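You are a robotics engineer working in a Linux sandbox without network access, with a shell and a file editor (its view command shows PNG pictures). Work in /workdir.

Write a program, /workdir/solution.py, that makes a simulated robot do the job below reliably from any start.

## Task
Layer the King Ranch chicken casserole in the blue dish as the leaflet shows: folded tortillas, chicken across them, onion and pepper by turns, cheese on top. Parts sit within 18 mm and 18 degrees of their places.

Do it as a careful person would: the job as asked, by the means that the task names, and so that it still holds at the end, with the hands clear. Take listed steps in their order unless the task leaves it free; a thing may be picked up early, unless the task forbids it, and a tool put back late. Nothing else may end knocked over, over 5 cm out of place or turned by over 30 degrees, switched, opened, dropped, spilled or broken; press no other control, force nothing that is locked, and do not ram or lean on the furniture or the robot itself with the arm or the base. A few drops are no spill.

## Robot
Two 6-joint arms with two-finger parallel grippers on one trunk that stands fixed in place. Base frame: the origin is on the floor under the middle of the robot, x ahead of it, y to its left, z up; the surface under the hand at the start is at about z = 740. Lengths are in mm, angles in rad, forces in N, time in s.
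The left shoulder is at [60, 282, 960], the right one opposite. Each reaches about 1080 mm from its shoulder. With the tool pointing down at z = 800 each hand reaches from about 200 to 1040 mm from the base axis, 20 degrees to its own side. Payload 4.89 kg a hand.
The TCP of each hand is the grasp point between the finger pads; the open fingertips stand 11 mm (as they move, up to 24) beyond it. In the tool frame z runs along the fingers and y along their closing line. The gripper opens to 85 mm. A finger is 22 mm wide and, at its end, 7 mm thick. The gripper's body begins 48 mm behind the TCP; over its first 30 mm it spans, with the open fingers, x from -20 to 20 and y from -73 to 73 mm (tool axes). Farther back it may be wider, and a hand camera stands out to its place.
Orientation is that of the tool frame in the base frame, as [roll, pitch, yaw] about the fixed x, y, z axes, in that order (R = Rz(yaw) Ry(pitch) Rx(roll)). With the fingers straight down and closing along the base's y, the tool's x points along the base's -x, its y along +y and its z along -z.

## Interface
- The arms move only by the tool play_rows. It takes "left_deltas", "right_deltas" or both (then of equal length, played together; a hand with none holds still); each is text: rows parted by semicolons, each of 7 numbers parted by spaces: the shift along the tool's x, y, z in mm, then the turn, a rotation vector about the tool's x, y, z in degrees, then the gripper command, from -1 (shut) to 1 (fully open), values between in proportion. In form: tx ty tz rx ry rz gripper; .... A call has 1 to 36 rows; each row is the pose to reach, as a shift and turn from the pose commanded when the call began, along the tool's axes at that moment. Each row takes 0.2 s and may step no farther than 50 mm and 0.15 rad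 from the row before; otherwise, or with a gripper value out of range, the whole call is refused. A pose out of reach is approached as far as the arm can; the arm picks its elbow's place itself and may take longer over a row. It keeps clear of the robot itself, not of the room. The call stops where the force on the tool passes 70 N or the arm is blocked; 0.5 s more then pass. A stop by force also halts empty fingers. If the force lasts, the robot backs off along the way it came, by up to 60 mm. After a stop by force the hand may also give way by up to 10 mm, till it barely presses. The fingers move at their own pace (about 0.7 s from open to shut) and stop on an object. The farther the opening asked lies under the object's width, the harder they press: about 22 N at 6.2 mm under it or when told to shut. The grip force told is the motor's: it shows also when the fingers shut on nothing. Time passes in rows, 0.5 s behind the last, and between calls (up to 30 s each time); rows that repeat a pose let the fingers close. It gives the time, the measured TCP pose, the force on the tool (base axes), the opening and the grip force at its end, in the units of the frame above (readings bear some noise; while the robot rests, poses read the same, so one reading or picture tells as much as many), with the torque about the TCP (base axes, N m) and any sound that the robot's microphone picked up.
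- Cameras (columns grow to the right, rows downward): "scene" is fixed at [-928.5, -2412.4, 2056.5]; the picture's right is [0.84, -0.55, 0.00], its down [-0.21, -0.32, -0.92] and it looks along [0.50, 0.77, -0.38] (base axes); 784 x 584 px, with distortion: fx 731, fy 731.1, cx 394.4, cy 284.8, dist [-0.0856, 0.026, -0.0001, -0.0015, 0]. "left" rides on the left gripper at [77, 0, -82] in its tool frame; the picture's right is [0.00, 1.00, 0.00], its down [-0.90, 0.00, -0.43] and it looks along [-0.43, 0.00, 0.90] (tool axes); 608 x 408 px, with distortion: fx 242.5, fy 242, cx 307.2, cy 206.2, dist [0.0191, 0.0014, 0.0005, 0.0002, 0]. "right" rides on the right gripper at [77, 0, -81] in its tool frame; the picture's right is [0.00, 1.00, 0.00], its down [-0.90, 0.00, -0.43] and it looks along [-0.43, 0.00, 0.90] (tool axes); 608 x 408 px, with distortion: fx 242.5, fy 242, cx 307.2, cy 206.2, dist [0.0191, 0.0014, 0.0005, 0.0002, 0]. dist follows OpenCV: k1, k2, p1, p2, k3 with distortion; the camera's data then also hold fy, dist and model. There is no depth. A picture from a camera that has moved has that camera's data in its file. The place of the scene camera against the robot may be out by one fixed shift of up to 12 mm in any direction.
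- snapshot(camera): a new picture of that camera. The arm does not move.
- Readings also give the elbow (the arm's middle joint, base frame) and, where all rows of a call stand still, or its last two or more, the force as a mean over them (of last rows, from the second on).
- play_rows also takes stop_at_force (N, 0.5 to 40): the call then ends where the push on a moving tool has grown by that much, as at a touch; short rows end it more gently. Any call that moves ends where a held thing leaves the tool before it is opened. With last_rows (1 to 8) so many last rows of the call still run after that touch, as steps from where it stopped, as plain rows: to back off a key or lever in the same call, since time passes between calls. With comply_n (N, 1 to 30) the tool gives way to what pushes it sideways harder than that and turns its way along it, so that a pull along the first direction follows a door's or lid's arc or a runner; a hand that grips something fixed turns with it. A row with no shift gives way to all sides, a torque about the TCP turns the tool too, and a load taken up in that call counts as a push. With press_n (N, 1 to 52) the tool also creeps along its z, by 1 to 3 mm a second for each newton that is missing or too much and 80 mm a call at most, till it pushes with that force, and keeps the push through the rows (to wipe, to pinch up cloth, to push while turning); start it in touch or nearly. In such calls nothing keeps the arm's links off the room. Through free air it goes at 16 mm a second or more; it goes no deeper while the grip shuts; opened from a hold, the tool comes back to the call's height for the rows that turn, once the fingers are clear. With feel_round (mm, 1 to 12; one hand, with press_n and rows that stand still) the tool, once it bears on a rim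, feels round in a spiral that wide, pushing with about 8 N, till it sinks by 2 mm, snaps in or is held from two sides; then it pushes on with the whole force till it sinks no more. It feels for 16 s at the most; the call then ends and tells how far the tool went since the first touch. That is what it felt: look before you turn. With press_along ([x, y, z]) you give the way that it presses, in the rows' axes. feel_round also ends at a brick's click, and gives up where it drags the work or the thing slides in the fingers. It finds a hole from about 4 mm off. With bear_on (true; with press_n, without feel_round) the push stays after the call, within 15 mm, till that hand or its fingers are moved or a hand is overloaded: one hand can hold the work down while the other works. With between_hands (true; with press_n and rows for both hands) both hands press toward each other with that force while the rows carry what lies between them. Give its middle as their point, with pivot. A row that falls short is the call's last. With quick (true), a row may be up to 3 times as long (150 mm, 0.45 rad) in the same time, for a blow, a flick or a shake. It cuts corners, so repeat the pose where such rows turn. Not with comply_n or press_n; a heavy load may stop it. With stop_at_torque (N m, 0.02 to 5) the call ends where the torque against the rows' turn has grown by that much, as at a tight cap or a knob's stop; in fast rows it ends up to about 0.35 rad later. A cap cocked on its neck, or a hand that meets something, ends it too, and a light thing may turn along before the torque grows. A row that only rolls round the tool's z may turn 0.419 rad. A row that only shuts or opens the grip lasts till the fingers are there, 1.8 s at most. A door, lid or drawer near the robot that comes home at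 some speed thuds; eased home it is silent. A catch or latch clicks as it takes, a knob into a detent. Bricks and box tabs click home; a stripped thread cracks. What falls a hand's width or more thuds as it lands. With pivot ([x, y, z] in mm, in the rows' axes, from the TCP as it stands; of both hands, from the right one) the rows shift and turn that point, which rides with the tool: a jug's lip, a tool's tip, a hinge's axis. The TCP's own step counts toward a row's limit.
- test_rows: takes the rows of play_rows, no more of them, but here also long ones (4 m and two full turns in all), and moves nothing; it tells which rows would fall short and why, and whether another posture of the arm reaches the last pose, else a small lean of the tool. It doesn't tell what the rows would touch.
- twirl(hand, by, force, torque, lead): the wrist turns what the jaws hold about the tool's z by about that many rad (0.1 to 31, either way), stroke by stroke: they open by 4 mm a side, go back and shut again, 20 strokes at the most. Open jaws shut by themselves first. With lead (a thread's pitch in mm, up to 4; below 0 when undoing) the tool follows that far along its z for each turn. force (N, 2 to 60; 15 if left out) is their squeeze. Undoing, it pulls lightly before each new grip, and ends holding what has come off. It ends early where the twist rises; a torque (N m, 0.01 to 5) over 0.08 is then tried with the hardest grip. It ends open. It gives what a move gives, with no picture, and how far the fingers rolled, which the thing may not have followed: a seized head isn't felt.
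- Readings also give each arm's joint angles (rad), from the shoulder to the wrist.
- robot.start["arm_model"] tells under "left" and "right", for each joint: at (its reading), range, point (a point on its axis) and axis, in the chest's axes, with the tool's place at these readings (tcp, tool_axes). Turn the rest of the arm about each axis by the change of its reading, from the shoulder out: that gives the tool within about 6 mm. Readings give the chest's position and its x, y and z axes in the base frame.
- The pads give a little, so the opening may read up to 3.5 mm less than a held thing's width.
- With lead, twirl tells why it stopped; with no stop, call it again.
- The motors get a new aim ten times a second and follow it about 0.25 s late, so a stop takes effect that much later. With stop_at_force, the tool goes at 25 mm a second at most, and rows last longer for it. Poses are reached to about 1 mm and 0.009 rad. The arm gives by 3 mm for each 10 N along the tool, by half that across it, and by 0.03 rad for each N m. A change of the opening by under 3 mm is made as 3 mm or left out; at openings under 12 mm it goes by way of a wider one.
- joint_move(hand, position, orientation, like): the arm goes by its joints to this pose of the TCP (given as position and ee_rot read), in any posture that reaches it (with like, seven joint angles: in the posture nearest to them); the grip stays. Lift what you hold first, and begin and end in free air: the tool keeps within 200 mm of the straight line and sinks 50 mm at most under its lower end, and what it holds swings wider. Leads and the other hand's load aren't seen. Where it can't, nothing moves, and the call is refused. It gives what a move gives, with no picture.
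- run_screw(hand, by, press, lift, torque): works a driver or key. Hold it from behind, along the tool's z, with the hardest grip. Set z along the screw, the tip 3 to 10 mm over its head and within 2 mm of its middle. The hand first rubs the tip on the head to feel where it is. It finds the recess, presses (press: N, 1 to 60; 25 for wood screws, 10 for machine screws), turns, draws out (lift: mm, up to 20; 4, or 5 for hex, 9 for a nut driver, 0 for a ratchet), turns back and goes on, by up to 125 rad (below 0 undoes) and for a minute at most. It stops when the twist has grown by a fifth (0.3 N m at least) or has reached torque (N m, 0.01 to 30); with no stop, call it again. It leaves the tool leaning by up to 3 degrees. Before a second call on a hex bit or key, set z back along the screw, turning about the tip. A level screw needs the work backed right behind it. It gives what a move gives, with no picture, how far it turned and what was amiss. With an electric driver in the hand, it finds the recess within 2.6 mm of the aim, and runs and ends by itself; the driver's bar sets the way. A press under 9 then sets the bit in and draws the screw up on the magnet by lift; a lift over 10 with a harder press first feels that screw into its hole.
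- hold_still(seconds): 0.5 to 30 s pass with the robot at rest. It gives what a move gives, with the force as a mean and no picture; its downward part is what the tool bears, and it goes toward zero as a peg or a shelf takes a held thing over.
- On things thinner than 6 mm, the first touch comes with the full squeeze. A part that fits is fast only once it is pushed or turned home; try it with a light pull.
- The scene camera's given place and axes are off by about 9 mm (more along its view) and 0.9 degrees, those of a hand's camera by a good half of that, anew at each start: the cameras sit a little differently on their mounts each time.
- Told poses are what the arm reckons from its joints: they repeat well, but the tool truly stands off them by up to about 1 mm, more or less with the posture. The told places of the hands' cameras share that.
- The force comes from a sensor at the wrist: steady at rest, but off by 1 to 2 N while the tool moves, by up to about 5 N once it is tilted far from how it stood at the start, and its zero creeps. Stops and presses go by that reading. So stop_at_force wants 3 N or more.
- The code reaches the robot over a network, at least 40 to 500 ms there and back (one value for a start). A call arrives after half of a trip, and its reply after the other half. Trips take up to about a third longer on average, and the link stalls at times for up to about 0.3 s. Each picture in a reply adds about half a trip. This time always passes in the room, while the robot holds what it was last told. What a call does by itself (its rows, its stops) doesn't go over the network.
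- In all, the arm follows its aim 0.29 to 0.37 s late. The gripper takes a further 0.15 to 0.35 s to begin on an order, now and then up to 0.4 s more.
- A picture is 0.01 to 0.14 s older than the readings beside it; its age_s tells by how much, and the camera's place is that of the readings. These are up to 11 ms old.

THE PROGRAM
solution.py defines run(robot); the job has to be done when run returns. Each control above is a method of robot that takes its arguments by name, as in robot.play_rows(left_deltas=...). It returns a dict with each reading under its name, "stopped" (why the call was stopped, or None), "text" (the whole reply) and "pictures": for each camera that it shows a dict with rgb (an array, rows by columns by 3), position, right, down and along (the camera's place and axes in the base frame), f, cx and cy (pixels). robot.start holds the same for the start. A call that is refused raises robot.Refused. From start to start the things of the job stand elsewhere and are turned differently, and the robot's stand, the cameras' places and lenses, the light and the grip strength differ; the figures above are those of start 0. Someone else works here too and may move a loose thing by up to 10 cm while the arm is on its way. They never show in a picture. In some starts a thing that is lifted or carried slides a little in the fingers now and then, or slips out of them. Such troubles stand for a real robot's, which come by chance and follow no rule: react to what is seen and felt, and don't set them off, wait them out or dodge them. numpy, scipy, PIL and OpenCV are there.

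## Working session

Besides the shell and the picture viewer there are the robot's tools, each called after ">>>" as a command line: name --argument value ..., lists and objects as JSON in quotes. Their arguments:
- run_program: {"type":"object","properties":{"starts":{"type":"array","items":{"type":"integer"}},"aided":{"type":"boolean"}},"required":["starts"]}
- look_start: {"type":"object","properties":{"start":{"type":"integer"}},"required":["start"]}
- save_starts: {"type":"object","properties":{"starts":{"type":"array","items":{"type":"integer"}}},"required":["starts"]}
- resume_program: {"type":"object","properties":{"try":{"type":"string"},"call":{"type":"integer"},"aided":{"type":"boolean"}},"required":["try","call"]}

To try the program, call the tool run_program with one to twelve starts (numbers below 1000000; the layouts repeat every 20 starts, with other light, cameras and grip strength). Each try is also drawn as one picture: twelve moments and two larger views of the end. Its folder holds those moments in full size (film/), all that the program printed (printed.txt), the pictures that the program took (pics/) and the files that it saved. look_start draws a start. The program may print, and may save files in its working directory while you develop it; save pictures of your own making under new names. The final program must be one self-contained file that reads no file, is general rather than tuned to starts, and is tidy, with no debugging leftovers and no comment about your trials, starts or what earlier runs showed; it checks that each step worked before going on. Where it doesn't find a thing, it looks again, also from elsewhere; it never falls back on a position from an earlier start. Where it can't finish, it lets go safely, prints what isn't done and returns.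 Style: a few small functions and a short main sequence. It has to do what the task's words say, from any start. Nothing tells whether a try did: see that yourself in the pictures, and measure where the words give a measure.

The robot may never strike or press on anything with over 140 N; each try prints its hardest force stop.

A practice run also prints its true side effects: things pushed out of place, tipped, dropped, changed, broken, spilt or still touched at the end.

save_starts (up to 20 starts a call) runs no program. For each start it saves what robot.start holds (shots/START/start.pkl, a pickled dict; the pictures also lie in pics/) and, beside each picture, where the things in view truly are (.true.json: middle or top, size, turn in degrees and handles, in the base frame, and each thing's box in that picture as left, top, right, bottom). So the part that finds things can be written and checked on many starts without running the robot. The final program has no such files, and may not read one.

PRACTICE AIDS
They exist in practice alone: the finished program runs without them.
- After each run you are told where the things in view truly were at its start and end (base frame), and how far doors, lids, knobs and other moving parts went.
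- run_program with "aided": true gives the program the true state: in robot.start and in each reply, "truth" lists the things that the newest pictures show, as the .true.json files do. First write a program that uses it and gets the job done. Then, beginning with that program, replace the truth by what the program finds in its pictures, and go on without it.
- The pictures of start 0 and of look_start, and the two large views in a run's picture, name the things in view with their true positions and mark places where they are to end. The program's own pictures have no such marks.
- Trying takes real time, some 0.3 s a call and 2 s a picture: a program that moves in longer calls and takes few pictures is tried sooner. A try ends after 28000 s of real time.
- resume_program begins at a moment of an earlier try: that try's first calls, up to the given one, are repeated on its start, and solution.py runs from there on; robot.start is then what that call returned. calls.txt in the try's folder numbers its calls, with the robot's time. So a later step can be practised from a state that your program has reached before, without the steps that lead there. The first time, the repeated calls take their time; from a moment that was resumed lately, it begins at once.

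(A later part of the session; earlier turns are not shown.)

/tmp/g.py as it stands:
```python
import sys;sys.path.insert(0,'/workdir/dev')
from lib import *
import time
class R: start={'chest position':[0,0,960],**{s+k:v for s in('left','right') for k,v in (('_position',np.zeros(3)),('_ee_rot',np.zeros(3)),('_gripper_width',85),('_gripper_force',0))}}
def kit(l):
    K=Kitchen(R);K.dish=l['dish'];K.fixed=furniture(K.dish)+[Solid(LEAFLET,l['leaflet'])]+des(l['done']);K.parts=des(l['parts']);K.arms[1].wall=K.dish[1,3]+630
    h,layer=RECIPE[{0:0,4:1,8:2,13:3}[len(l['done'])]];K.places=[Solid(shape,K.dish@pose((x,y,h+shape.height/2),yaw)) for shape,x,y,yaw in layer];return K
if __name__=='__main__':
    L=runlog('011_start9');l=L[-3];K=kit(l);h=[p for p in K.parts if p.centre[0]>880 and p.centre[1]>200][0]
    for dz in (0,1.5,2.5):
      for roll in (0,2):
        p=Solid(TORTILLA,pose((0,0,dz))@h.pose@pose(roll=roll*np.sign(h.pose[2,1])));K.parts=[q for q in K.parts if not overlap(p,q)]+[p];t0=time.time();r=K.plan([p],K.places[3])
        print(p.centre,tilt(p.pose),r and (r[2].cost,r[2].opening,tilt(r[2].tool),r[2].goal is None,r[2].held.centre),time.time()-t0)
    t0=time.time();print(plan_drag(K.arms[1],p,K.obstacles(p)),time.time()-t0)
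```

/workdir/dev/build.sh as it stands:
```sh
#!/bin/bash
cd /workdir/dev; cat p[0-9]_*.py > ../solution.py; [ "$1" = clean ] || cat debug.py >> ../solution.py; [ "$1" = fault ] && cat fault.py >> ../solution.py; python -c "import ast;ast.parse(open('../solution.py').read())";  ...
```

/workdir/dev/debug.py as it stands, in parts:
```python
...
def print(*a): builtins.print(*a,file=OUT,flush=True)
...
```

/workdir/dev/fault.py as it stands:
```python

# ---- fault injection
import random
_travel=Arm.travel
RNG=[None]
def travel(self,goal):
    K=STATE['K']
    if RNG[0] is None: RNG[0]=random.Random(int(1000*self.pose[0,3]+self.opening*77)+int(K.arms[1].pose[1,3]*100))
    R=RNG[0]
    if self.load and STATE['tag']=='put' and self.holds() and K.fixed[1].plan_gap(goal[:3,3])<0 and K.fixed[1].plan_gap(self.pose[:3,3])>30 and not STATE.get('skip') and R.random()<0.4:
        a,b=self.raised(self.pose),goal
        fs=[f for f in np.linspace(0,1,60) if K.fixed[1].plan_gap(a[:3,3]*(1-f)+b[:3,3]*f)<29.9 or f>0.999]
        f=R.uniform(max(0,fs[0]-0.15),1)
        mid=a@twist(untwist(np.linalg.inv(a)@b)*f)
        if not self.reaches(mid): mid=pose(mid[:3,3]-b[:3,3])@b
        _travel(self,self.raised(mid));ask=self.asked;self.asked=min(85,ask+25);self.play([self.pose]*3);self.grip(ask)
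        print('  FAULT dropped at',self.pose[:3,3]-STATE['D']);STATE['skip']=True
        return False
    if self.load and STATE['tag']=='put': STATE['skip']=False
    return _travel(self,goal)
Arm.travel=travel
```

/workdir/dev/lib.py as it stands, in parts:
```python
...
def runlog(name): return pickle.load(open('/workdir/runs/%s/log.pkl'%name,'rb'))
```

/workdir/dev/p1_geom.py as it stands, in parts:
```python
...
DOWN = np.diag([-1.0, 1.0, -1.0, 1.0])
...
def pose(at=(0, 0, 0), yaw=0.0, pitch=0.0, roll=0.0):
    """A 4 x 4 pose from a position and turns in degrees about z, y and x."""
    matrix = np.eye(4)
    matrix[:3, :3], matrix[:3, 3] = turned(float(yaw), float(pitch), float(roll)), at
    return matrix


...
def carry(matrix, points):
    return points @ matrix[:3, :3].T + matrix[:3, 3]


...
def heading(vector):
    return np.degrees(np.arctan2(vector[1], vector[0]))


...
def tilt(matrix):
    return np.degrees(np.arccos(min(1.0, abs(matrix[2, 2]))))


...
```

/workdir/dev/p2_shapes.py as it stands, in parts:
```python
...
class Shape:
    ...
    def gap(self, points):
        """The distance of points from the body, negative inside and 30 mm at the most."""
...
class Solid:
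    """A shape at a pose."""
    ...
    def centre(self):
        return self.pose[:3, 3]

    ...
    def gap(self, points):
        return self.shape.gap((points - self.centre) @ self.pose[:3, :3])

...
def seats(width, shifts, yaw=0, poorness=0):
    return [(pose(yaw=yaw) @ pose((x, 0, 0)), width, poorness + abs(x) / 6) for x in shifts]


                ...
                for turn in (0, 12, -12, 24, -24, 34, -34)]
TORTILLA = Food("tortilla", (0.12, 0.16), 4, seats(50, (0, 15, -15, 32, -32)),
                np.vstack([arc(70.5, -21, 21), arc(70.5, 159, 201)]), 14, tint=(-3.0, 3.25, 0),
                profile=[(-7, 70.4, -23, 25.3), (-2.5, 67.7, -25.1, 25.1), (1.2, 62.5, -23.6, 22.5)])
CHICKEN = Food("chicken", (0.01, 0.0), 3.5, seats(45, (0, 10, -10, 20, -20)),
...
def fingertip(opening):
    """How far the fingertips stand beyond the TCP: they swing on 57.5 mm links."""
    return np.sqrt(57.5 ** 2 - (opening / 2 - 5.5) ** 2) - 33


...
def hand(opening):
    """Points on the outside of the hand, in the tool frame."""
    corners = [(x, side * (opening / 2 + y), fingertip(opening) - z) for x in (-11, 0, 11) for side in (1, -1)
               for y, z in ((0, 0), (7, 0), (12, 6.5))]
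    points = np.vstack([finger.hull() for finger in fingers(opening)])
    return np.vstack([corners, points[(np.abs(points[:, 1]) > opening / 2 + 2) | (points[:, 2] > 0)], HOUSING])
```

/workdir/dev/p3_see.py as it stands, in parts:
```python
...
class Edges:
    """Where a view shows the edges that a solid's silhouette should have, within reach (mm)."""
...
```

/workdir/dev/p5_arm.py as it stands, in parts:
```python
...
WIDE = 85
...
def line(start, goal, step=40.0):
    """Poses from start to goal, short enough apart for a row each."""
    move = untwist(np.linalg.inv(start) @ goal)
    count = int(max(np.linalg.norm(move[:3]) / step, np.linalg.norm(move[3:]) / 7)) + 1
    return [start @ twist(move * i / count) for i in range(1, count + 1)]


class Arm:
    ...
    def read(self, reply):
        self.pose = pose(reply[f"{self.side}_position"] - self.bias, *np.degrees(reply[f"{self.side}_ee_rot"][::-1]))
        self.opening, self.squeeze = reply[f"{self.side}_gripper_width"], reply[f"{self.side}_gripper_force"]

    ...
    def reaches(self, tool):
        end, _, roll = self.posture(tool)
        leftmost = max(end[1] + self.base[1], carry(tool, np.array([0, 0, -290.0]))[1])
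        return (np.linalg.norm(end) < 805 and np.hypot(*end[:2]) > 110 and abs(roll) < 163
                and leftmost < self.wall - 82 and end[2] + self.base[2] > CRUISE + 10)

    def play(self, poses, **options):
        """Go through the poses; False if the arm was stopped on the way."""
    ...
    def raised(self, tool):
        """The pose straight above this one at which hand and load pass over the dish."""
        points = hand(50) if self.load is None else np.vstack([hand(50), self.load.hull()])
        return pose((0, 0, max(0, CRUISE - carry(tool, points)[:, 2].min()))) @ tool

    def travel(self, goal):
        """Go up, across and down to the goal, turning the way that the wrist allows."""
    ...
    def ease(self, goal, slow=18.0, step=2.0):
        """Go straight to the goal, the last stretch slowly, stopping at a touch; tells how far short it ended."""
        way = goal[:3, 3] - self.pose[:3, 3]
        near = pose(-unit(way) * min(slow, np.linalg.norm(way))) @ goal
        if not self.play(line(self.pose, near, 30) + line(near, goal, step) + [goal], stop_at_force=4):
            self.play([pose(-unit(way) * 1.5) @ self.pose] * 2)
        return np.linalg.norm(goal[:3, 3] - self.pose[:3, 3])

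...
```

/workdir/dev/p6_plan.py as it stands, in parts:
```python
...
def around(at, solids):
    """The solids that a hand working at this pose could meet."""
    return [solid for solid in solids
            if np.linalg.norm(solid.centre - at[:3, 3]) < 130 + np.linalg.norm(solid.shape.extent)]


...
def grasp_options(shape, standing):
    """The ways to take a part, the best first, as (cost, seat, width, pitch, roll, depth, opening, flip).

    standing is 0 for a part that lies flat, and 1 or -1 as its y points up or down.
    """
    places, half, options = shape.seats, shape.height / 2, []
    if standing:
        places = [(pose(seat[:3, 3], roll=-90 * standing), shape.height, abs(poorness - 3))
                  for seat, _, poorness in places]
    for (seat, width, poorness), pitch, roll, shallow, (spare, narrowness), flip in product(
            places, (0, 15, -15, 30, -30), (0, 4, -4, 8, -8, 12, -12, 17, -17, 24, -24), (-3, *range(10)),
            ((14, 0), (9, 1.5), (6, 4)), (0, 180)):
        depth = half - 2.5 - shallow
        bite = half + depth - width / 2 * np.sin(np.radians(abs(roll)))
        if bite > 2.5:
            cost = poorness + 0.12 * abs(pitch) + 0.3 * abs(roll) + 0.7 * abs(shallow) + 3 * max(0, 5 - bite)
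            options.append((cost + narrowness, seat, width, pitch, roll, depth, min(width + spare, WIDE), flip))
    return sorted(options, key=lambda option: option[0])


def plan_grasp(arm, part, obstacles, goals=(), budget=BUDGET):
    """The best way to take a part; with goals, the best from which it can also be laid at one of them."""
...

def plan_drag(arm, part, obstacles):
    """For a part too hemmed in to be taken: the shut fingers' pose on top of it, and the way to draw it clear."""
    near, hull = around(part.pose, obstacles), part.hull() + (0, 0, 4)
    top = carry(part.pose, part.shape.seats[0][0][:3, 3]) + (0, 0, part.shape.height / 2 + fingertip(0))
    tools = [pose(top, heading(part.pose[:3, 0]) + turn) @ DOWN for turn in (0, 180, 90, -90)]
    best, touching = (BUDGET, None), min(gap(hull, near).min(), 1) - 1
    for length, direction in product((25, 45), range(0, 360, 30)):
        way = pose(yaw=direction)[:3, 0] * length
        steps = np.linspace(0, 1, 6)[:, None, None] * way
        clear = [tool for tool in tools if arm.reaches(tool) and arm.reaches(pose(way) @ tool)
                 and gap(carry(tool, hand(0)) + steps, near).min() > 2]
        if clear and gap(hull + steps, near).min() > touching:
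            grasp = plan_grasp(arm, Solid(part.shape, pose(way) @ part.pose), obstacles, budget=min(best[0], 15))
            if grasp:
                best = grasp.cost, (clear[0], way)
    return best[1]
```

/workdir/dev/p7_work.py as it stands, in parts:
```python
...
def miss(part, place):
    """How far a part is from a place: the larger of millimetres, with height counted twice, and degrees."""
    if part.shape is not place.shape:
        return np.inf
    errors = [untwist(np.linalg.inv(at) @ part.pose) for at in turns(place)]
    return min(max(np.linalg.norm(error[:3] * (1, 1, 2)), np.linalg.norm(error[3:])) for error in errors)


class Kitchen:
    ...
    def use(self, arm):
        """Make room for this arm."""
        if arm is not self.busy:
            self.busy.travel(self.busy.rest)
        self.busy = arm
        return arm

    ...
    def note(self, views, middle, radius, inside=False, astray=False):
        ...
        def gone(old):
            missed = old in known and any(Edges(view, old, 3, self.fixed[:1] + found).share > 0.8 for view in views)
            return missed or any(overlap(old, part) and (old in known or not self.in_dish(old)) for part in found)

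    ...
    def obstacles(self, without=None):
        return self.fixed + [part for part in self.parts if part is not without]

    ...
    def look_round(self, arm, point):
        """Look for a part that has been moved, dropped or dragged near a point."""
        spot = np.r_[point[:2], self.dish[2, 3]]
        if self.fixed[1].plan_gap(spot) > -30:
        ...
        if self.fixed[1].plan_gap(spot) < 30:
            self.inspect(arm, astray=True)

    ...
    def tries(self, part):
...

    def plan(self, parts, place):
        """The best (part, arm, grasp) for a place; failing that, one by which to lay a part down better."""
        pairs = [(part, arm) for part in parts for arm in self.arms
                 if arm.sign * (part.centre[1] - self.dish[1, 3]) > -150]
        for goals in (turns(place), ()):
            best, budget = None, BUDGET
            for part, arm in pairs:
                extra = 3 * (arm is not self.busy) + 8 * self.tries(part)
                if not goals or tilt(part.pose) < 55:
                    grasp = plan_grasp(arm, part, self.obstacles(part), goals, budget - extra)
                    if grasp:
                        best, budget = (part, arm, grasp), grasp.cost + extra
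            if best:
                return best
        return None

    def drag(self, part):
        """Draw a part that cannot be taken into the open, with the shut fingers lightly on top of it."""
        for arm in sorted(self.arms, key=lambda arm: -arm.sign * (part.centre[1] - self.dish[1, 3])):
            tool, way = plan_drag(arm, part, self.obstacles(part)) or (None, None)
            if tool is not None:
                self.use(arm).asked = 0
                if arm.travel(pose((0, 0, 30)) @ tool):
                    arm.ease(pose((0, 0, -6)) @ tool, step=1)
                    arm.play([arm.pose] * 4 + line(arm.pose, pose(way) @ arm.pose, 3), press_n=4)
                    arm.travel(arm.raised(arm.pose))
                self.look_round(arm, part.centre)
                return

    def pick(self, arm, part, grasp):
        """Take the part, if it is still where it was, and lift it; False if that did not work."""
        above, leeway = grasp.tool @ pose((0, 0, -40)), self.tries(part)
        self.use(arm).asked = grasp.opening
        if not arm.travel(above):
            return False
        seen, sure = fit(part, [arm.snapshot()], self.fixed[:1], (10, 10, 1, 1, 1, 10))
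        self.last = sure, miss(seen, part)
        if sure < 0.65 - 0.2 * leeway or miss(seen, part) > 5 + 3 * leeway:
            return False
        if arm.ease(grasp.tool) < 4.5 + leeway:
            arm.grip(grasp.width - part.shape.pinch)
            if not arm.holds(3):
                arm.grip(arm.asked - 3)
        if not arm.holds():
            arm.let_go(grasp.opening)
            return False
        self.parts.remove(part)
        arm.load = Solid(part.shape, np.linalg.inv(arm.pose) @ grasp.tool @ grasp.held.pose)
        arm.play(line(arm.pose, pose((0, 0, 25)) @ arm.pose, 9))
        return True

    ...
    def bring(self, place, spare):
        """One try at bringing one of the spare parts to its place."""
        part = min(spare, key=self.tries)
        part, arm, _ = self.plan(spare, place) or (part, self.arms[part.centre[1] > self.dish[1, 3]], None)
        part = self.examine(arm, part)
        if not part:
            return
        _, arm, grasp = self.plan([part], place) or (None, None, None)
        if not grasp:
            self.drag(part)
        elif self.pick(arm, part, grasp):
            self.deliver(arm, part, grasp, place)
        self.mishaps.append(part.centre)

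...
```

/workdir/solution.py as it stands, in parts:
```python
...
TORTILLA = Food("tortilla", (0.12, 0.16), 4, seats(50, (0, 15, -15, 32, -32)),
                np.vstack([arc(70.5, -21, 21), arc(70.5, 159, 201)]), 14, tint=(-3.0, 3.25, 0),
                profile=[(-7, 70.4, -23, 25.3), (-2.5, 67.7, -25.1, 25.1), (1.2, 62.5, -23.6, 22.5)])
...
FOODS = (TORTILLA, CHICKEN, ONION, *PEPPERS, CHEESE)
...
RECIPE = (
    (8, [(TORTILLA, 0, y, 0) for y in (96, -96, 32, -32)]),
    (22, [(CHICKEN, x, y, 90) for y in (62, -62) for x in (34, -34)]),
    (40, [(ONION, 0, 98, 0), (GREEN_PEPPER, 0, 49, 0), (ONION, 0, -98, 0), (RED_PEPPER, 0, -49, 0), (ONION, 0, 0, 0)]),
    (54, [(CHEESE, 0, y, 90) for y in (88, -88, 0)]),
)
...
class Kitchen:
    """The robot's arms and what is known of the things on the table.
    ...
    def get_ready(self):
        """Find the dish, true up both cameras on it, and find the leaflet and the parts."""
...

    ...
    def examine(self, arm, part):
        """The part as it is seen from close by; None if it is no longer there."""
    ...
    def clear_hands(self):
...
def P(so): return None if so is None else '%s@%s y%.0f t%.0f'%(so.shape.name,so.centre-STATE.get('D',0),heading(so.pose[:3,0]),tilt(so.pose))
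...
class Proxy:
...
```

```bash
cd /workdir/dev; mkdir -p old; cp p*.py old/; python - <<'E'
import re
def sub(f,a,b):
    s=open(f).read(); assert s.count(a)==1,(f,a,s.count(a)); open(f,'w').write(s.replace(a,b))
sub('p2_shapes.py','seats(50, (0, 15, -15, 32, -32))','seats(50, (0, 15, -15, 30, -30, 44, -44))')
sub('p2_shapes.py','profile=[(-7, 70.4, -23, 25.3), (-2.5, 67.7, -25.1, 25.1), (1.2, 62.5, -23.6, 22.5)]','profile=[(-6.2, 70.4, -23, 25.3), (-1.7, 67.7, -25.1, 25.1), (2, 62.5, -23.6, 22.5)]')
sub('p6_plan.py','''    places, half, options = shape.seats, shape.height / 2, []
''','''    def weakness(lack):
        return 0.3 * abs(lack) + 0.25 * max(0, lack - 2) ** 2 + 2 * max(0, lack + 7.5 - shape.height)

    places, options = shape.seats, []
''')
sub('p6_plan.py','''(0, 4, -4, 8, -8, 12, -12, 17, -17, 24, -24), (-3, *range(10)),
            ((14, 0), (9, 1.5), (6, 4)), (0, 180)):
        depth = half - 2.5 - shallow
        bite = half + depth - width / 2 * np.sin(np.radians(abs(roll)))
        if bite > 2.5:
            cost = poorness + 0.12 * abs(pitch) + 0.3 * abs(roll) + 0.7 * abs(shallow) + 3 * max(0, 5 - bite)
            options.append((cost + narrowness, seat, width, pitch, roll, depth, min(width + spare, WIDE), flip))
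''','''(0, 4, -4, 8, -8, 12, -12, 17, -17, 24, -24), (-3, -1.5, *range(9)),
            ((14, 0), (9, 1.5), (6, 4)), (0, 180)):
        depth, step = shape.height / 2 - 2.5 - shallow, width / 2 * np.sin(np.radians(abs(roll)))
        if shallow + step < shape.height - 5:
            cost = poorness + 0.12 * abs(pitch) + 0.2 * abs(roll) + weakness(shallow + step) + weakness(shallow - step)
            options.append((cost + narrowness, seat, width, pitch, roll, depth, min(width + spare, WIDE), flip))
''')
s=open('p6_plan.py').read()
s=s[:s.index('def plan_drag')]+'''def plan_drag(arm, part, obstacles):
    """For a part that is hard to take: the shut fingers' pose on top of it, and the way to draw it clear."""
    near, hull = around(part.pose, obstacles), part.hull() + (0, 0, 4)
    top = carry(part.pose, part.shape.seats[0][0][:3, 3]) + (0, 0, part.shape.height / 2)
    bearing = heading(top - arm.base)
    tools = [pose(top, bearing, -lean) @ pose(yaw=heading(part.pose[:3, 0]) - bearing + turn) @ DOWN
             @ pose((0, 0, -fingertip(0) - lean / 7)) for lean in (0, 15, 30) for turn in (0, 180, 90, -90)]
    tools = [tool for tool in tools if arm.reaches(tool) and arm.reaches(pose((0, 0, 80)) @ tool)]
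    best, touching = (20, None), min(gap(hull, near).min(), 1) - 1
    for length, direction in product((25, 45, 70), range(0, 360, 30)):
        way = pose(yaw=direction)[:3, 0] * length
        steps = np.linspace(0, 1, 8)[:, None, None] * way
        clear = next((tool for tool in tools if arm.reaches(pose(way) @ tool)
                      and gap(carry(tool, hand(0)) + steps, near).min() > 2), None)
        if clear is not None and gap(hull + steps, near).min() > touching:
            moved = Solid(part.shape, pose(way) @ part.pose)
            grasp = plan_grasp(arm, moved, obstacles, budget=best[0] - length / 20)
            if grasp:
                best = grasp.cost + length / 20, (clear, way)
    return best[1]
'''
open('p6_plan.py','w').write(s)
sub('p5_arm.py','np.linalg.norm(end) < 805','np.linalg.norm(end) < 808')
sub('p7_work.py','''        """Draw a part that cannot be taken into the open, with the shut fingers lightly on top of it."""
        for arm in sorted(self.arms, key=lambda arm: -arm.sign * (part.centre[1] - self.dish[1, 3])):
            tool, way = plan_drag(arm, part, self.obstacles(part)) or (None, None)
            if tool is not None:
                self.use(arm).asked = 0
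                if arm.travel(pose((0, 0, 30)) @ tool):
                    arm.ease(pose((0, 0, -6)) @ tool, step=1)
                    arm.play([arm.pose] * 4 + line(arm.pose, pose(way) @ arm.pose, 3), press_n=4)
                    arm.travel(arm.raised(arm.pose))
                self.look_round(arm, part.centre)
                return
''','''        """Draw a part into the open, with the shut fingers lightly on top of it; False if there is no way to."""
        for arm in self.arms_for(part):
            tool, way = plan_drag(arm, part, self.obstacles(part)) or (None, None)
            if tool is not None:
                self.use(arm).asked = 0
                if arm.travel(pose((0, 0, 25)) @ tool):
                    arm.ease(pose((0, 0, -8)) @ tool, step=1)
                    arm.play([arm.pose] * 4 + line(arm.pose, pose(way) @ arm.pose, 3),
                             press_n=4, press_along=list(-arm.pose[2, :3]))
                    arm.travel(arm.raised(arm.pose))
                self.look_round(arm, part.centre + way)
                return True
        return False
''')
sub('p7_work.py','''    def plan(self, parts, place):
        """The best (part, arm, grasp) for a place; failing that, one by which to lay a part down better."""
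        pairs = [(part, arm) for part in parts for arm in self.arms
                 if arm.sign * (part.centre[1] - self.dish[1, 3]) > -150]
''','''    def arms_for(self, part):
        """The arms that may work on a part, that of its own side first."""
        side = part.centre[1] - self.dish[1, 3]
        return [arm for arm in self.arms[::-1 if side > 0 else 1] if arm.sign * side > -150]

    def plan(self, parts, place):
        """The best (part, arm, grasp) for a place; failing that, one by which to lay a part down better."""
        pairs = [(part, arm) for part in parts for arm in self.arms_for(part)]
''')
sub('p7_work.py','(part, self.arms[part.centre[1] > self.dish[1, 3]], None)','(part, self.arms_for(part)[0], None)')
sub('p7_work.py','''        if not grasp:
            self.drag(part)
        elif self.pick(arm, part, grasp):
''','''        dragged = (not grasp or self.tries(part) % 3 == 2) and self.drag(part)
        if grasp and not dragged and self.pick(arm, part, grasp):
''')
sub('p7_work.py','if arm.ease(grasp.tool) < 4.5 + leeway:','if arm.ease(grasp.tool @ pose((0, 0, 1.5 * min(leeway, 3)))) < 4.5 + 2.5 * leeway:')
sub('p7_work.py','''any(Edges(view, old, 3, self.fixed[:1] + found).share > 0.8 for view in views)''','''any(Edges(view, old, 3, self.fixed[:4] + found).share > 0.8 for view in views)''')
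E
cat > /tmp/i.py <<'E'
exec(open('/tmp/g.py').read().split("if __name__")[0])
import old_plan
E
cat > /tmp/i.py <<'E'
exec(open('/tmp/g.py').read().split("if __name__")[0])
import sys
def bites(part,g):
    tips=carry(np.linalg.inv(part.pose)@g.tool,np.array([[0,s*g.width/2,fingertip(g.width)] for s in(1,-1)]))
    return part.shape.height/2-tips[:,2]
for name in sys.argv[1:]:
    L=runlog(name)
    for l in L:
        if l['tag']=='pick':
            K=kit(l);T=l['T']@pose((0,0,55));p=min(K.parts,key=lambda p:np.linalg.norm(p.centre-T[:3,3]))
            K.busy=K.arms[l['side']=='left']
            pl=[q for q in K.places if q.shape is p.shape and not any(miss(z,q)<14 for z in K.parts)][0]
            t0=time.time();r=K.plan([p],pl)
            if not r: print(name,p.shape.name,p.centre,'None',plan_drag(K.busy,p,K.obstacles(p)));continue
            g=r[2];b=bites(p,g)
            if tilt(p.pose)>5 or b.min()<p.shape.height-4.6 or g.goal is None or abs(g.held.centre[0])>10:
                print(name,'%-8s'%p.shape.name[:8],p.centre-K.dish[:3,3],'t%.0f'%tilt(p.pose),'cost %.1f'%g.cost,'open',g.opening,'tool t%.0f'%tilt(g.tool),'bites',b,'held',g.held.centre,'REGRASP' if g.goal is None else '','%.1fs'%(time.time()-t0))
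E
for r in 012_start5 012_start9 012_start13 012_start6 011_start1 011_start3 011_start4 011_start8; do python /tmp/i.py $r > /tmp/i_$r.txt 2>&1 & done; wait; cat /tmp/i_01*.txt
```

```text
011_start1 tortilla [-15.1 224.6   5.4] t0 cost 16.7 open 56 tool t4 bites [10.2  6.8] held [-0.   0.  19.6]  8.1s
011_start1 chicken  [-141.6 -163.3   -5. ] t0 cost 21.9 open 59 tool t8 bites [12.6  6.4] held [-0.   0.  21.4]  7.5s
011_start1 red pepp [147.  427.   -3.3] t88 cost 4.7 open 28 tool t3 bites [14.1  0.1] held [-38.9  -0.   26.9] REGRASP 0.8s
011_start1 onion    [  39.8 -423.4    0.8] t27 cost 8.0 open 58 tool t23 bites [10.  7.] held [ 0.  -0.  20.6]  0.6s
011_start3 tortilla [-15.2 224.8   6.3] t0 cost 15.5 open 59 tool t4 bites [9.2 5.8] held [-0.   0.  20.6]  7.8s
011_start3 red pepp [ 52.4 426.3  -7.1] t0 cost 14.2 open 18 tool t0 bites [8.5 8.5] held [-34.4  18.5  23. ]  5.2s
011_start4 tortilla [ -5.3 239.5   8.3] t7 cost 10.5 open 59 tool t7 bites [9.5 9.5] held [ 0.  -0.  18.6]  4.0s
011_start4 tortilla [ -5.4 240.1   6.3] t1 cost 12.7 open 59 tool t5 bites [ 6.8 10.2] held [ 0.  -0.  19.6]  5.8s
011_start4 tortilla [-15.5 304.6   6.6] t1 cost 20.0 open 59 tool t5 bites [11.2  7.7] held [-44.    0.   18.6]  8.7s
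011_start4 red pepp [160.9 425.8  -6.9] t0 cost 7.1 open 23 tool t0 bites [11.5 11.5] held [-34.4  18.5  20. ]  0.6s
011_start4 onion    [-120.  -411.9    4.9] t18 cost 3.9 open 58 tool t18 bites [11.5 11.5] held [-0.   0.  17.6]  0.4s
011_start4 cheese   [157.2  -6.6   4.4] t0 cost 2.7 open 64 tool t0 bites [7.5 7.5] held [13.   0.  18.6]  2.0s
011_start8 green pe [-82.9 419.7   3.3] t27 cost 4.5 open 23 tool t17 bites [10.5 12.3] held [-0.  8. 20.]  1.1s
011_start8 onion    [ 260.7 -410.6    0.7] t27 cost 8.0 open 58 tool t23 bites [ 7. 10.] held [-0.   0.  20.6]  1.2s
012_start13 tortilla [267.2 350.9  -0.3] t19 cost 10.4 open 64 tool t11 bites [13.  6.] held [-0.   0.  18.6]  2.0s
012_start13 tortilla [-15.1 223.8   7.9] t1 cost 12.2 open 64 tool t9 bites [12.  5.] held [-0.   0.  19.6]  4.3s
012_start13 tortilla [269.4 350.3  -1. ] t19 cost 10.4 open 64 tool t11 bites [13.  6.] held [-0.   0.  18.6]  1.9s
012_start13 tortilla [-15.4 219.9   7.6] t1 cost 16.3 open 64 tool t15 bites [9.4 9.4] held [-42.5   0.   30. ]  7.7s
012_start13 tortilla [-15.3 215.    7.6] t1 cost 16.7 open 64 tool t15 bites [9.4 9.4] held [-42.5   0.   30. ]  6.5s
012_start13 chicken  [ 226.2 -257.1    9.4] t0 cost 4.8 open 59 tool t0 bites [12.5 12.5] held [-0.   0.  18.4]  0.6s
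012_start13 green pe [ 10.3 430.9  -3.4] t89 cost 1.6 open 28 tool t1 bites [14.  0.] held [38.9 -0.  23.9] REGRASP 0.2s
012_start13 onion    [  59.  -419.4    2.9] t20 cost 9.1 open 58 tool t20 bites [11.5 11.5] held [-0.   0.  17.6]  3.8s
012_start13 onion    [ -86.9 -418.4    1.8] t27 cost 6.8 open 58 tool t23 bites [11.  8.] held [-0.   0.  19.6]  0.2s
012_start5 tortilla [-15.1 224.7   6.2] t1 cost 13.9 open 59 tool t5 bites [10.2  6.8] held [-0.   0.  19.6]  5.6s
012_start5 tortilla [260.3 346.4   2.7] t28 cost 8.2 open 64 tool t24 bites [ 7.7 11.2] held [-0.   0.  18.6]  1.8s
012_start5 onion    [-130.6 -224.7    1.8] t29 cost 13.3 open 58 tool t21 bites [ 7.4 13.5] held [-0.   0.  18.6]  9.6s
012_start5 onion    [  73.7 -428.     0.1] t18 cost 9.2 open 58 tool t18 bites [9.5 9.5] held [-0.   0.  19.6]  7.3s
012_start5 onion    [-129.3 -224.9    2. ] t30 cost 8.6 open 58 tool t22 bites [ 7.4 13.5] held [ 6.   0.  18.6]  0.9s
012_start5 onion    [-129.1 -224.9    2.3] t30 cost 8.6 open 58 tool t22 bites [ 7.4 13.5] held [ 6.   0.  18.6]  0.9s
012_start5 onion    [-128.4 -225.     2.6] t31 cost 8.6 open 58 tool t23 bites [ 7.4 13.5] held [ 6.   0.  18.6]  0.9s
012_start5 onion    [-127.4 -225.2    3.1] t31 cost 7.9 open 58 tool t27 bites [ 7. 10.] held [-0.   0.  20.6]  0.5s
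012_start5 onion    [-126.1 -225.3    3.8] t32 cost 7.6 open 58 tool t28 bites [ 7. 10.] held [-0.   0.  20.6]  0.5s
012_start6 tortilla [-14.8 224.9   6.3] t1 cost 14.9 open 59 tool t5 bites [10.2  6.8] held [-0.   0.  19.6]  6.1s
012_start6 onion    [ 251.9 -418.7    2. ] t20 cost 8.7 open 58 tool t20 bites [11.5 11.5] held [-0.   0.  17.6]  10.4s
012_start6 onion    [-113.6 -421.4    2.6] t33 cost 9.2 open 58 tool t25 bites [ 6.4 12.5] held [-0.   0.  19.6]  0.8s
012_start9 tortilla [267.9 351.6   0.8] t19 cost 8.9 open 64 tool t11 bites [13.9  7. ] held [-0.   0.  17.6]  1.7s
012_start9 tortilla [-15.3 224.6   8.2] t1 cost 11.4 open 59 tool t5 bites [11.2  7.7] held [-0.   0.  18.6]  4.4s
012_start9 tortilla [365.3 338.9  -7.5] t0 cost 17.8 open 64 tool t8 bites [11.  4.] held [-0.   0.  20.6]  3.0s
```

```bash
cd /workdir/runs; grep -vE "^  (seen|truth)" 012_start13/log.txt | cut -c1-170 | head -75; grep -B6 -A3 -E "STOP|False" 012_start6/log.txt | cut -c1-170 | head -60
```

```text
dish [630.   20.8 754.    0.    0.   -0.1] bias [-0.   0.4  0. ] leaflet [1020.    54.3  848.8] parts 16 [4, 4, 3, 1, 1, 3] cpu 41
  plan 4 tortilla@[  0.2  96.  769. ] y-0 t0 -> left cost 9.0 open 64 tilt 0 held [-0.   0.  16.6]  cpu 7
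#37 t=112 examine tortilla@[-15.3 303.7 761.9] y0 t1 0.93 err [-0.3 -0.5  0.9] tilt 0
  plan 1 tortilla@[  0.2  96.  769. ] y-0 t0 -> left cost 9.1 open 64 tilt 1 held [-0.   0.  16.6]  cpu 2
   grip 46.0 -> 48.5 4.4N
  pick True last 0.86 0.9
   inhand err [-0.4  0.4  1.1] yaw 0 tilt 20 20 
   grip 55.0 -> 54.8 0.1N
  put tortilla@[  0.2  91.  769. ] y-0 t0
  plan 3 tortilla@[ -0.2 -96.  769. ] y-0 t0 -> left cost 11.5 open 64 tilt 0 held [-15.    0.   16.6]  cpu 8
#57 t=165 examine tortilla@[154.7 224.2 761.2] y0 t0 0.94 err [-0.3  0.   0.2] tilt 0
  plan 1 tortilla@[ -0.2 -96.  769. ] y-0 t0 -> left cost 11.0 open 59 tilt 0 held [-0.   0.  16.6]  cpu 2
   grip 46.0 -> 48.0 5.2N
  pick True last 0.88 0.7
   inhand err [ 0.8 -1.2  1.2] yaw 0 tilt 20 20 
   grip 55.0 -> 54.8 0.1N
  put tortilla@[ -0.1 -91.  769. ] y-0 t0
  plan 2 tortilla@[  0.1  32.  769. ] y-0 t0 -> left cost 6.8 open 64 tilt 11 held [-0.   0.  17.6]  cpu 1
#77 t=212 examine tortilla@[267.2 350.9 753.7] y90 t19 0.97 err [ 1.2  0.7 -1.3] tilt 22
  plan 1 tortilla@[  0.1  32.  769. ] y-0 t0 -> left cost 7.5 open 64 tilt 11 held [-0.   0.  18.6]  cpu 0
   grip 46.0 -> 48.5 4.2N
   STOP 83 pick stopped in row 3 (left hand): the held thing left the tool; the comman [901.5, 371.2, 795.3] [-1.3, -0.6, -0.5] 46.5 0.0
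  pick True last 0.90 0.8
  ASTRAY None ['tortilla@[269.3 350.4 753.1] y90 t20 0.96 err [ 0.3  0.1 -0.9] tilt 21'] cpu 1
  plan 2 tortilla@[  0.1  32.  769. ] y-0 t0 -> left cost 8.0 open 64 tilt 8 held [-0.   0.  19.6]  cpu 0
#94 t=248 examine tortilla@[-15.1 223.8 761.9] y0 t1 0.94 err [-0.1 -0.4  0.9] tilt 0
  plan 1 tortilla@[  0.1  32.  769. ] y-0 t0 -> left cost 8.0 open 64 tilt 9 held [-0.   0.  19.6]  cpu 0
   grip 46.0 -> 46.8 1.7N
   grip 43.0 -> 46.0 7.5N
   STOP 101 pick stopped in row 3 (left hand): the held thing left the tool; the comman [614.8, 248.1, 804.5] [-0.6, -0.7, -0.5] 42.8 0.1
  pick True last 0.87 0.7
  ASTRAY None ['tortilla@[-15.6 219.6 761.3] y1 t0 0.99 err [-0.6 -0.7  0.3] tilt 0'] cpu 5
  ASTRAY True ['tortilla@[ -0.5 -95.2 769.2] y-1 t1 1.04 err [ 0.5 -0.4  0.2] tilt 0', 'tortilla@[ -0.1  93.4 769.2] y-0 t1 1.00 err [-0.2  0.1  0.2] tilt 0'] cpu 3
  ASTRAY None ['tortilla@[-15.8 222.4 761.2] y3 t1 0.75 err [-0.8  2.1  0.2] tilt 0'] cpu 9
  plan 2 tortilla@[  0.1  32.  769. ] y-0 t0 -> left cost 7.5 open 64 tilt 12 held [-0.   0.  18.6]  cpu 0
#118 t=306 examine tortilla@[269.4 350.3 753. ] y90 t19 0.97 err [ 0.4  0.1 -1. ] tilt 21
  plan 1 tortilla@[  0.1  32.  769. ] y-0 t0 -> left cost 7.5 open 64 tilt 11 held [-0.   0.  18.6]  cpu 0
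   grip 46.0 -> 48.8 5.4N
  pick True last 0.90 0.7
   inhand err [-0.4 -0.5 -0.9] yaw -0 tilt 14 5 
   grip 55.0 -> 55.2 0.2N
  put tortilla@[  0.1  32.  769. ] y-0 t0
  plan 1 tortilla@[ -0.1 -32.  769. ] y-0 t0 -> left cost 13.8 open 59 tilt 9 held [-0.   0.  20.6]  cpu 1
#138 t=354 examine tortilla@[-15.4 219.9 761.6] y1 t1 0.95 err [-0.4 -0.4  0.6] tilt 0
  plan 1 tortilla@[ -0.1 -32.  769. ] y-0 t0 -> left cost 14.5 open 59 tilt 9 held [-0.   0.  20.6]  cpu 1
   grip 46.0 -> 47.5 2.6N
   grip 43.0 -> 46.0 9.6N
   STOP 145 pick stopped in row 3 (left hand): the held thing left the tool; the comman [614.6, 244.1, 804.7] [-0.1, -0.6, -0.6] 42.5 0.0
  pick True last 0.88 0.5
  ASTRAY None ['tortilla@[-15.3 214.9 761.4] y0 t0 0.98 err [-0.3 -0.3  0.4] tilt 0'] cpu 5
  ASTRAY True ['tortilla@[  1.5  31.8 769.3] y-1 t1 1.05 err [ 0.5 -0.4  0.3] tilt 0', 'tortilla@[ -0.2 -95.4 769.5] y-1 t1 1.04 err [ 0.8 -0.6  0.5] tilt 0', 'tortilla@[
  ASTRAY None [] cpu 9
  ASTRAY True ['tortilla@[ -0.4 -95.1 769.5] y-1 t2 1.05 err [ 0.6 -0.3  0.5] tilt 0', 'tortilla@[  1.4  32.1 769.4] y-1 t1 1.04 err [ 0.4 -0.2  0.4] tilt 0', 'tortilla@[
  ASTRAY None [] cpu 10
  SEARCH [4, 4, 3, 1, 1, 3]
  plan 1 tortilla@[ -0.1 -32.  769. ] y-0 t0 -> left cost 19.4 open 64 tilt 30 held [-27.7   0.   38.6]  cpu 2
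#194 t=502 examine tortilla@[-15.3 215.  761.6] y0 t1 0.95 err [-0.3 -0.3  0.6] tilt 0
  plan 1 tortilla@[ -0.1 -32.  769. ] y-0 t0 -> left cost 19.4 open 64 tilt 30 held [-27.7   0.   38.6]  cpu 2
   grip 46.0 -> 48.5 4.3N
  pick True last 0.81 1.6
   inhand err [0.  0.4 0.4] yaw -0 tilt 1 0 
   grip 55.0 -> 54.8 0.0N
  put tortilla@[ -0.1 -32.  769. ] y-0 t0
  plan 4 chicken@[ 34.1  61.9 785. ] y90 t0 -> right cost 2.8 open 59 tilt 0 held [-0.   0.  15.4]  cpu 0
#215 t=551 examine chicken@[ -96.9 -227.4  762.8] y166 t1 0.98 err [ 0.1  0.4 -0.2] tilt 0
  plan 1 chicken@[ 34.1  61.9 785. ] y90 t0 -> right cost 2.8 open 59 tilt 1 held [-0.   0.  15.4]  cpu 0
   grip 41.5 -> 43.5 6.4N
  pick True last 0.93 1.0
   inhand err [ 1.4 -0.6  0.2] yaw 0 tilt 0 0 
   grip 50.0 -> 50.5 0.1N
  put chicken@[ 34.1  61.9 785. ] y90 t0
  plan 3 chicken@[-33.9  62.1 785. ] y90 t0 -> right cost 2.8 open 59 tilt 0 held [-0.   0.  15.4]  cpu 0
#235 t=597 examine chicken@[ 109.8 -256.2  763.1] y90 t0 1.01 err [-0.2  0.5  0.1] tilt 0
  plan 1 chicken@[-33.9  62.1 785. ] y90 t0 -> right cost 2.8 open 59 tilt 0 held [-0.   0.  15.4]  cpu 0
   grip 41.5 -> 43.5 5.8N
dish [578.5 -29.9 754.    0.    0.   -0. ] bias [ 1.  -1.6  0. ] leaflet [969.7 -29.5 849.6] parts 16 [4, 4, 3, 1, 1, 3] cpu 46
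  plan 4 tortilla@[  0.  96. 769.] y-0 t0 -> left cost 9.0 open 64 tilt 0 held [-0.   0.  16.6]  cpu 4
#37 t=107 examine tortilla@[155.2 224.7 760.1] y0 t0 0.93 err [-1.3 -0.2 -0.9] tilt 0
  plan 1 tortilla@[  0.  96. 769.] y-0 t0 -> left cost 9.8 open 64 tilt 0 held [-0.   0.  17.6]  cpu 2
  pick False last 0.55 5.7
  plan 4 tortilla@[  0.  96. 769.] y-0 t0 -> left cost 9.0 open 64 tilt 0 held [ 0.  -0.  16.6]  cpu 2
#45 t=123 examine tortilla@[-94.6 303.9 760.2] y173 t1 0.93 err [-1.1  1.  -0.8] tilt 0
  plan 1 tortilla@[  0.  96. 769.] y-0 t0 -> left cost 9.8 open 64 tilt 1 held [ 0.  -0.  17.6]  cpu 1
--
  truth hal 1 96 801 y-90 t0 | hal 1 -91 801 y-90 t0 | gre 1 47 801 y-90 t0
  plan 1 red pepper@[ -0. -49. 801.] y-0 t0 -> left cost 4.9 open 23 tilt 0 held [-0. -8. 20.]  cpu 0
#271 t=634 examine red pepper@[120.4 398.4 759.5] y-170 t0 0.90 err [-1.1  0.5 -1.5] tilt 0
  plan 1 red pepper@[ -0. -49. 801.] y-0 t0 -> left cost 5.6 open 23 tilt 0 held [-0. -8. 21.]  cpu 0
   grip 7.0 -> 9.1 10.0N
  pick True last 0.95 0.6
   STOP 278 put stopped in row 6 (left hand): the held thing left the tool; the comman [689.0, 337.5, 870.0] [-0.2, 0.2, -0.3] 6.5 0.1
   TRAVEL failed left [578.8 -86.5 869.9] [688.  339.1 870. ]
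  put None
  ASTRAY None ['red pepper@[120.6 397.7 760.3] y-170 t0 0.96 err [-0.9 -0.2 -0.7] tilt 0'] cpu 2
```

```bash
cd /workdir/dev; python - <<'E'
def sub(f,a,b):
    s=open(f).read(); assert s.count(a)==1,(f,a,s.count(a)); open(f,'w').write(s.replace(a,b))
sub('p6_plan.py','2 * max(0, lack + 7.5 - shape.height)','2 * max(0, lack + 2.5 - shape.height / 2)')
E
cat > dragtest.py <<'E'

_pr=Proxy.play_rows
def pr(s,**k):
    o=_pr(s,**k);side='left' if 'left_deltas' in k else 'right'
    if STATE['tag']=='drag' and ('press_n' in k or 'stop_at_force' in k or STATE.get('next')):
        print('     row',list(k)[1:],o[side+'_position'],o[side+'_wrist_force'],o['stopped'])
    STATE['next']='stop_at_force' in k
    return o
Proxy.play_rows=pr
_pd=plan_drag
def plan_drag(arm,part,obs):
    r=_pd(arm,part,obs);print('   dragplan',r and (tilt(r[0]),r[1]));return r
def _run(robot):
    K=Kitchen(robot);K.get_ready()
    h,layer=RECIPE[0];K.places=[Solid(shape,K.dish@pose((x,y,h+shape.height/2),yaw)) for shape,x,y,yaw in layer]
    todo=sorted([p for p in K.parts if p.shape is TORTILLA],key=lambda p:-p.centre[0])
    todo=[todo[0],todo[0],todo[-1],todo[-2]]+[max([p for p in K.parts if p.shape is f],key=lambda p:tilt(p.pose)) for f in FOODS[1:]]
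    for old in todo:
        old=min([p for p in K.parts if p.shape is old.shape],key=lambda p:np.linalg.norm(p.centre-old.centre))
        p=K.examine(K.arms_for(old)[0],old)
        if p:
            K.drag(p);q=min([q for q in K.parts if q.shape is p.shape],key=lambda q:np.linalg.norm(p.centre-q.centre));print('  now',P(q),'moved',q.centre-p.centre)
    K.clear_hands()
E
./build.sh; cat dragtest.py >> ../solution.py
```

```text
1214 ../solution.py
```

>>> run_program --starts '[9,13]' --aided true

```text
start 9: the program ran to its end; ended at 545 s after 204 calls; force stops 0; side effects: none; picture: runs/013_start9/film.png
truly, at the start (base frame, mm): folded tortilla middle [615.0, 195.0, 761.0], turned -90.0 degrees; folded tortilla middle [615.0, 275.0, 761.0], turned -90.0 degrees; folded tortilla middle [818.0, 186.0, 761.0], turned -92.0 degrees; folded tortilla middle [897.0, 321.0, 755.0], turned 0.0 degrees; chicken piece middle [563.0, -257.0, 763.0], turned 160.0 degrees; chicken piece middle [660.0, -286.0, 763.0], turned -90.0 degrees; chicken piece middle [740.0, -286.0, 763.0], turned -90.0 degrees; chicken piece middle [858.0, -279.0, 763.0], turned 111.0 degrees; half onion slice middle [595.0, -447.0, 759.0], turned 29.0 degrees; half onion slice middle [700.0, -426.0, 761.0], turned -21.0 degrees; half onion slice middle [892.0, -431.0, 756.0], turned -18.0 degrees; green pepper strip middle [551.0, 404.0, 752.0], turned -159.0 degrees; red pepper strip middle [778.0, 392.0, 758.0], turned -167.0 degrees; cheese slice middle [771.0, -32.0, 759.0], turned -85.0 degrees; cheese slice middle [769.0, -153.0, 759.0], turned -87.0 degrees; cheese slice middle [835.0, -138.0, 759.0], turned -90.0 degrees
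truly, at the end (base frame, mm): folded tortilla middle [545.0, 195.0, 761.0], turned -90.0 degrees; folded tortilla middle [641.0, 275.0, 761.0], turned -90.0 degrees; folded tortilla middle [818.0, 186.0, 761.0], turned -92.0 degrees; folded tortilla middle [938.0, 321.0, 747.0], turned 0.0 degrees; chicken piece middle [563.0, -257.0, 763.0], turned 160.0 degrees; chicken piece middle [660.0, -286.0, 763.0], turned -90.0 degrees; chicken piece middle [765.0, -286.0, 763.0], turned -90.0 degrees; chicken piece middle [858.0, -279.0, 763.0], turned 111.0 degrees; half onion slice middle [595.0, -447.0, 759.0], turned 29.0 degrees; half onion slice middle [700.0, -426.0, 761.0], turned -21.0 degrees; half onion slice middle [893.0, -454.0, 754.0], turned -19.0 degrees; green pepper strip middle [529.0, 416.0, 752.0], turned 21.0 degrees; red pepper strip middle [775.0, 399.0, 757.0], turned -167.0 degrees; cheese slice middle [771.0, -32.0, 759.0], turned -85.0 degrees; cheese slice middle [769.0, -153.0, 759.0], turned -87.0 degrees; cheese slice middle [856.0, -150.0, 759.0], turned -90.0 degrees

start 13: the program ran to its end; ended at 563 s after 209 calls; force stops 0; side effects: none; picture: runs/013_start13/film.png
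truly, at the start (base frame, mm): folded tortilla middle [615.0, 245.0, 761.0], turned -90.0 degrees; folded tortilla middle [615.0, 325.0, 761.0], turned -90.0 degrees; folded tortilla middle [785.0, 245.0, 761.0], turned -90.0 degrees; folded tortilla middle [896.0, 371.0, 755.0], turned 0.0 degrees; chicken piece middle [533.0, -207.0, 763.0], turned -13.0 degrees; chicken piece middle [660.0, -236.0, 763.0], turned -90.0 degrees; chicken piece middle [740.0, -236.0, 763.0], turned -90.0 degrees; chicken piece middle [856.0, -237.0, 763.0], turned 176.0 degrees; half onion slice middle [543.0, -398.0, 758.0], turned -121.0 degrees; half onion slice middle [689.0, -399.0, 758.0], turned -157.0 degrees; half onion slice middle [840.0, -327.0, 761.0], turned -40.0 degrees; green pepper strip middle [640.0, 452.0, 752.0], turned 169.0 degrees; red pepper strip middle [745.0, 405.0, 761.0], turned -104.0 degrees; cheese slice middle [804.0, 159.0, 759.0], turned 137.0 degrees; cheese slice middle [792.0, 33.0, 759.0], turned -84.0 degrees; cheese slice middle [823.0, -151.0, 759.0], turned 79.0 degrees
truly, at the end (base frame, mm): folded tortilla middle [546.0, 245.0, 761.0], turned -90.0 degrees; folded tortilla middle [640.0, 325.0, 761.0], turned -90.0 degrees; folded tortilla middle [785.0, 245.0, 761.0], turned -90.0 degrees; folded tortilla middle [935.0, 380.0, 747.0], turned 1.0 degrees; chicken piece middle [533.0, -207.0, 763.0], turned -13.0 degrees; chicken piece middle [660.0, -236.0, 763.0], turned -90.0 degrees; chicken piece middle [752.0, -215.0, 763.0], turned -90.0 degrees; chicken piece middle [856.0, -237.0, 763.0], turned 176.0 degrees; half onion slice middle [563.0, -415.0, 754.0], turned -119.0 degrees; half onion slice middle [689.0, -399.0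, 758.0], turned -157.0 degrees; half onion slice middle [840.0, -327.0, 761.0], turned -40.0 degrees; green pepper strip middle [619.0, 465.0, 752.0], turned 169.0 degrees; red pepper strip middle [766.0, 392.0, 761.0], turned -104.0 degrees; cheese slice middle [804.0, 159.0, 759.0], turned 137.0 degrees; cheese slice middle [816.0, 33.0, 759.0], turned -84.0 degrees; cheese slice middle [823.0, -151.0, 759.0], turned 79.0 degrees
```

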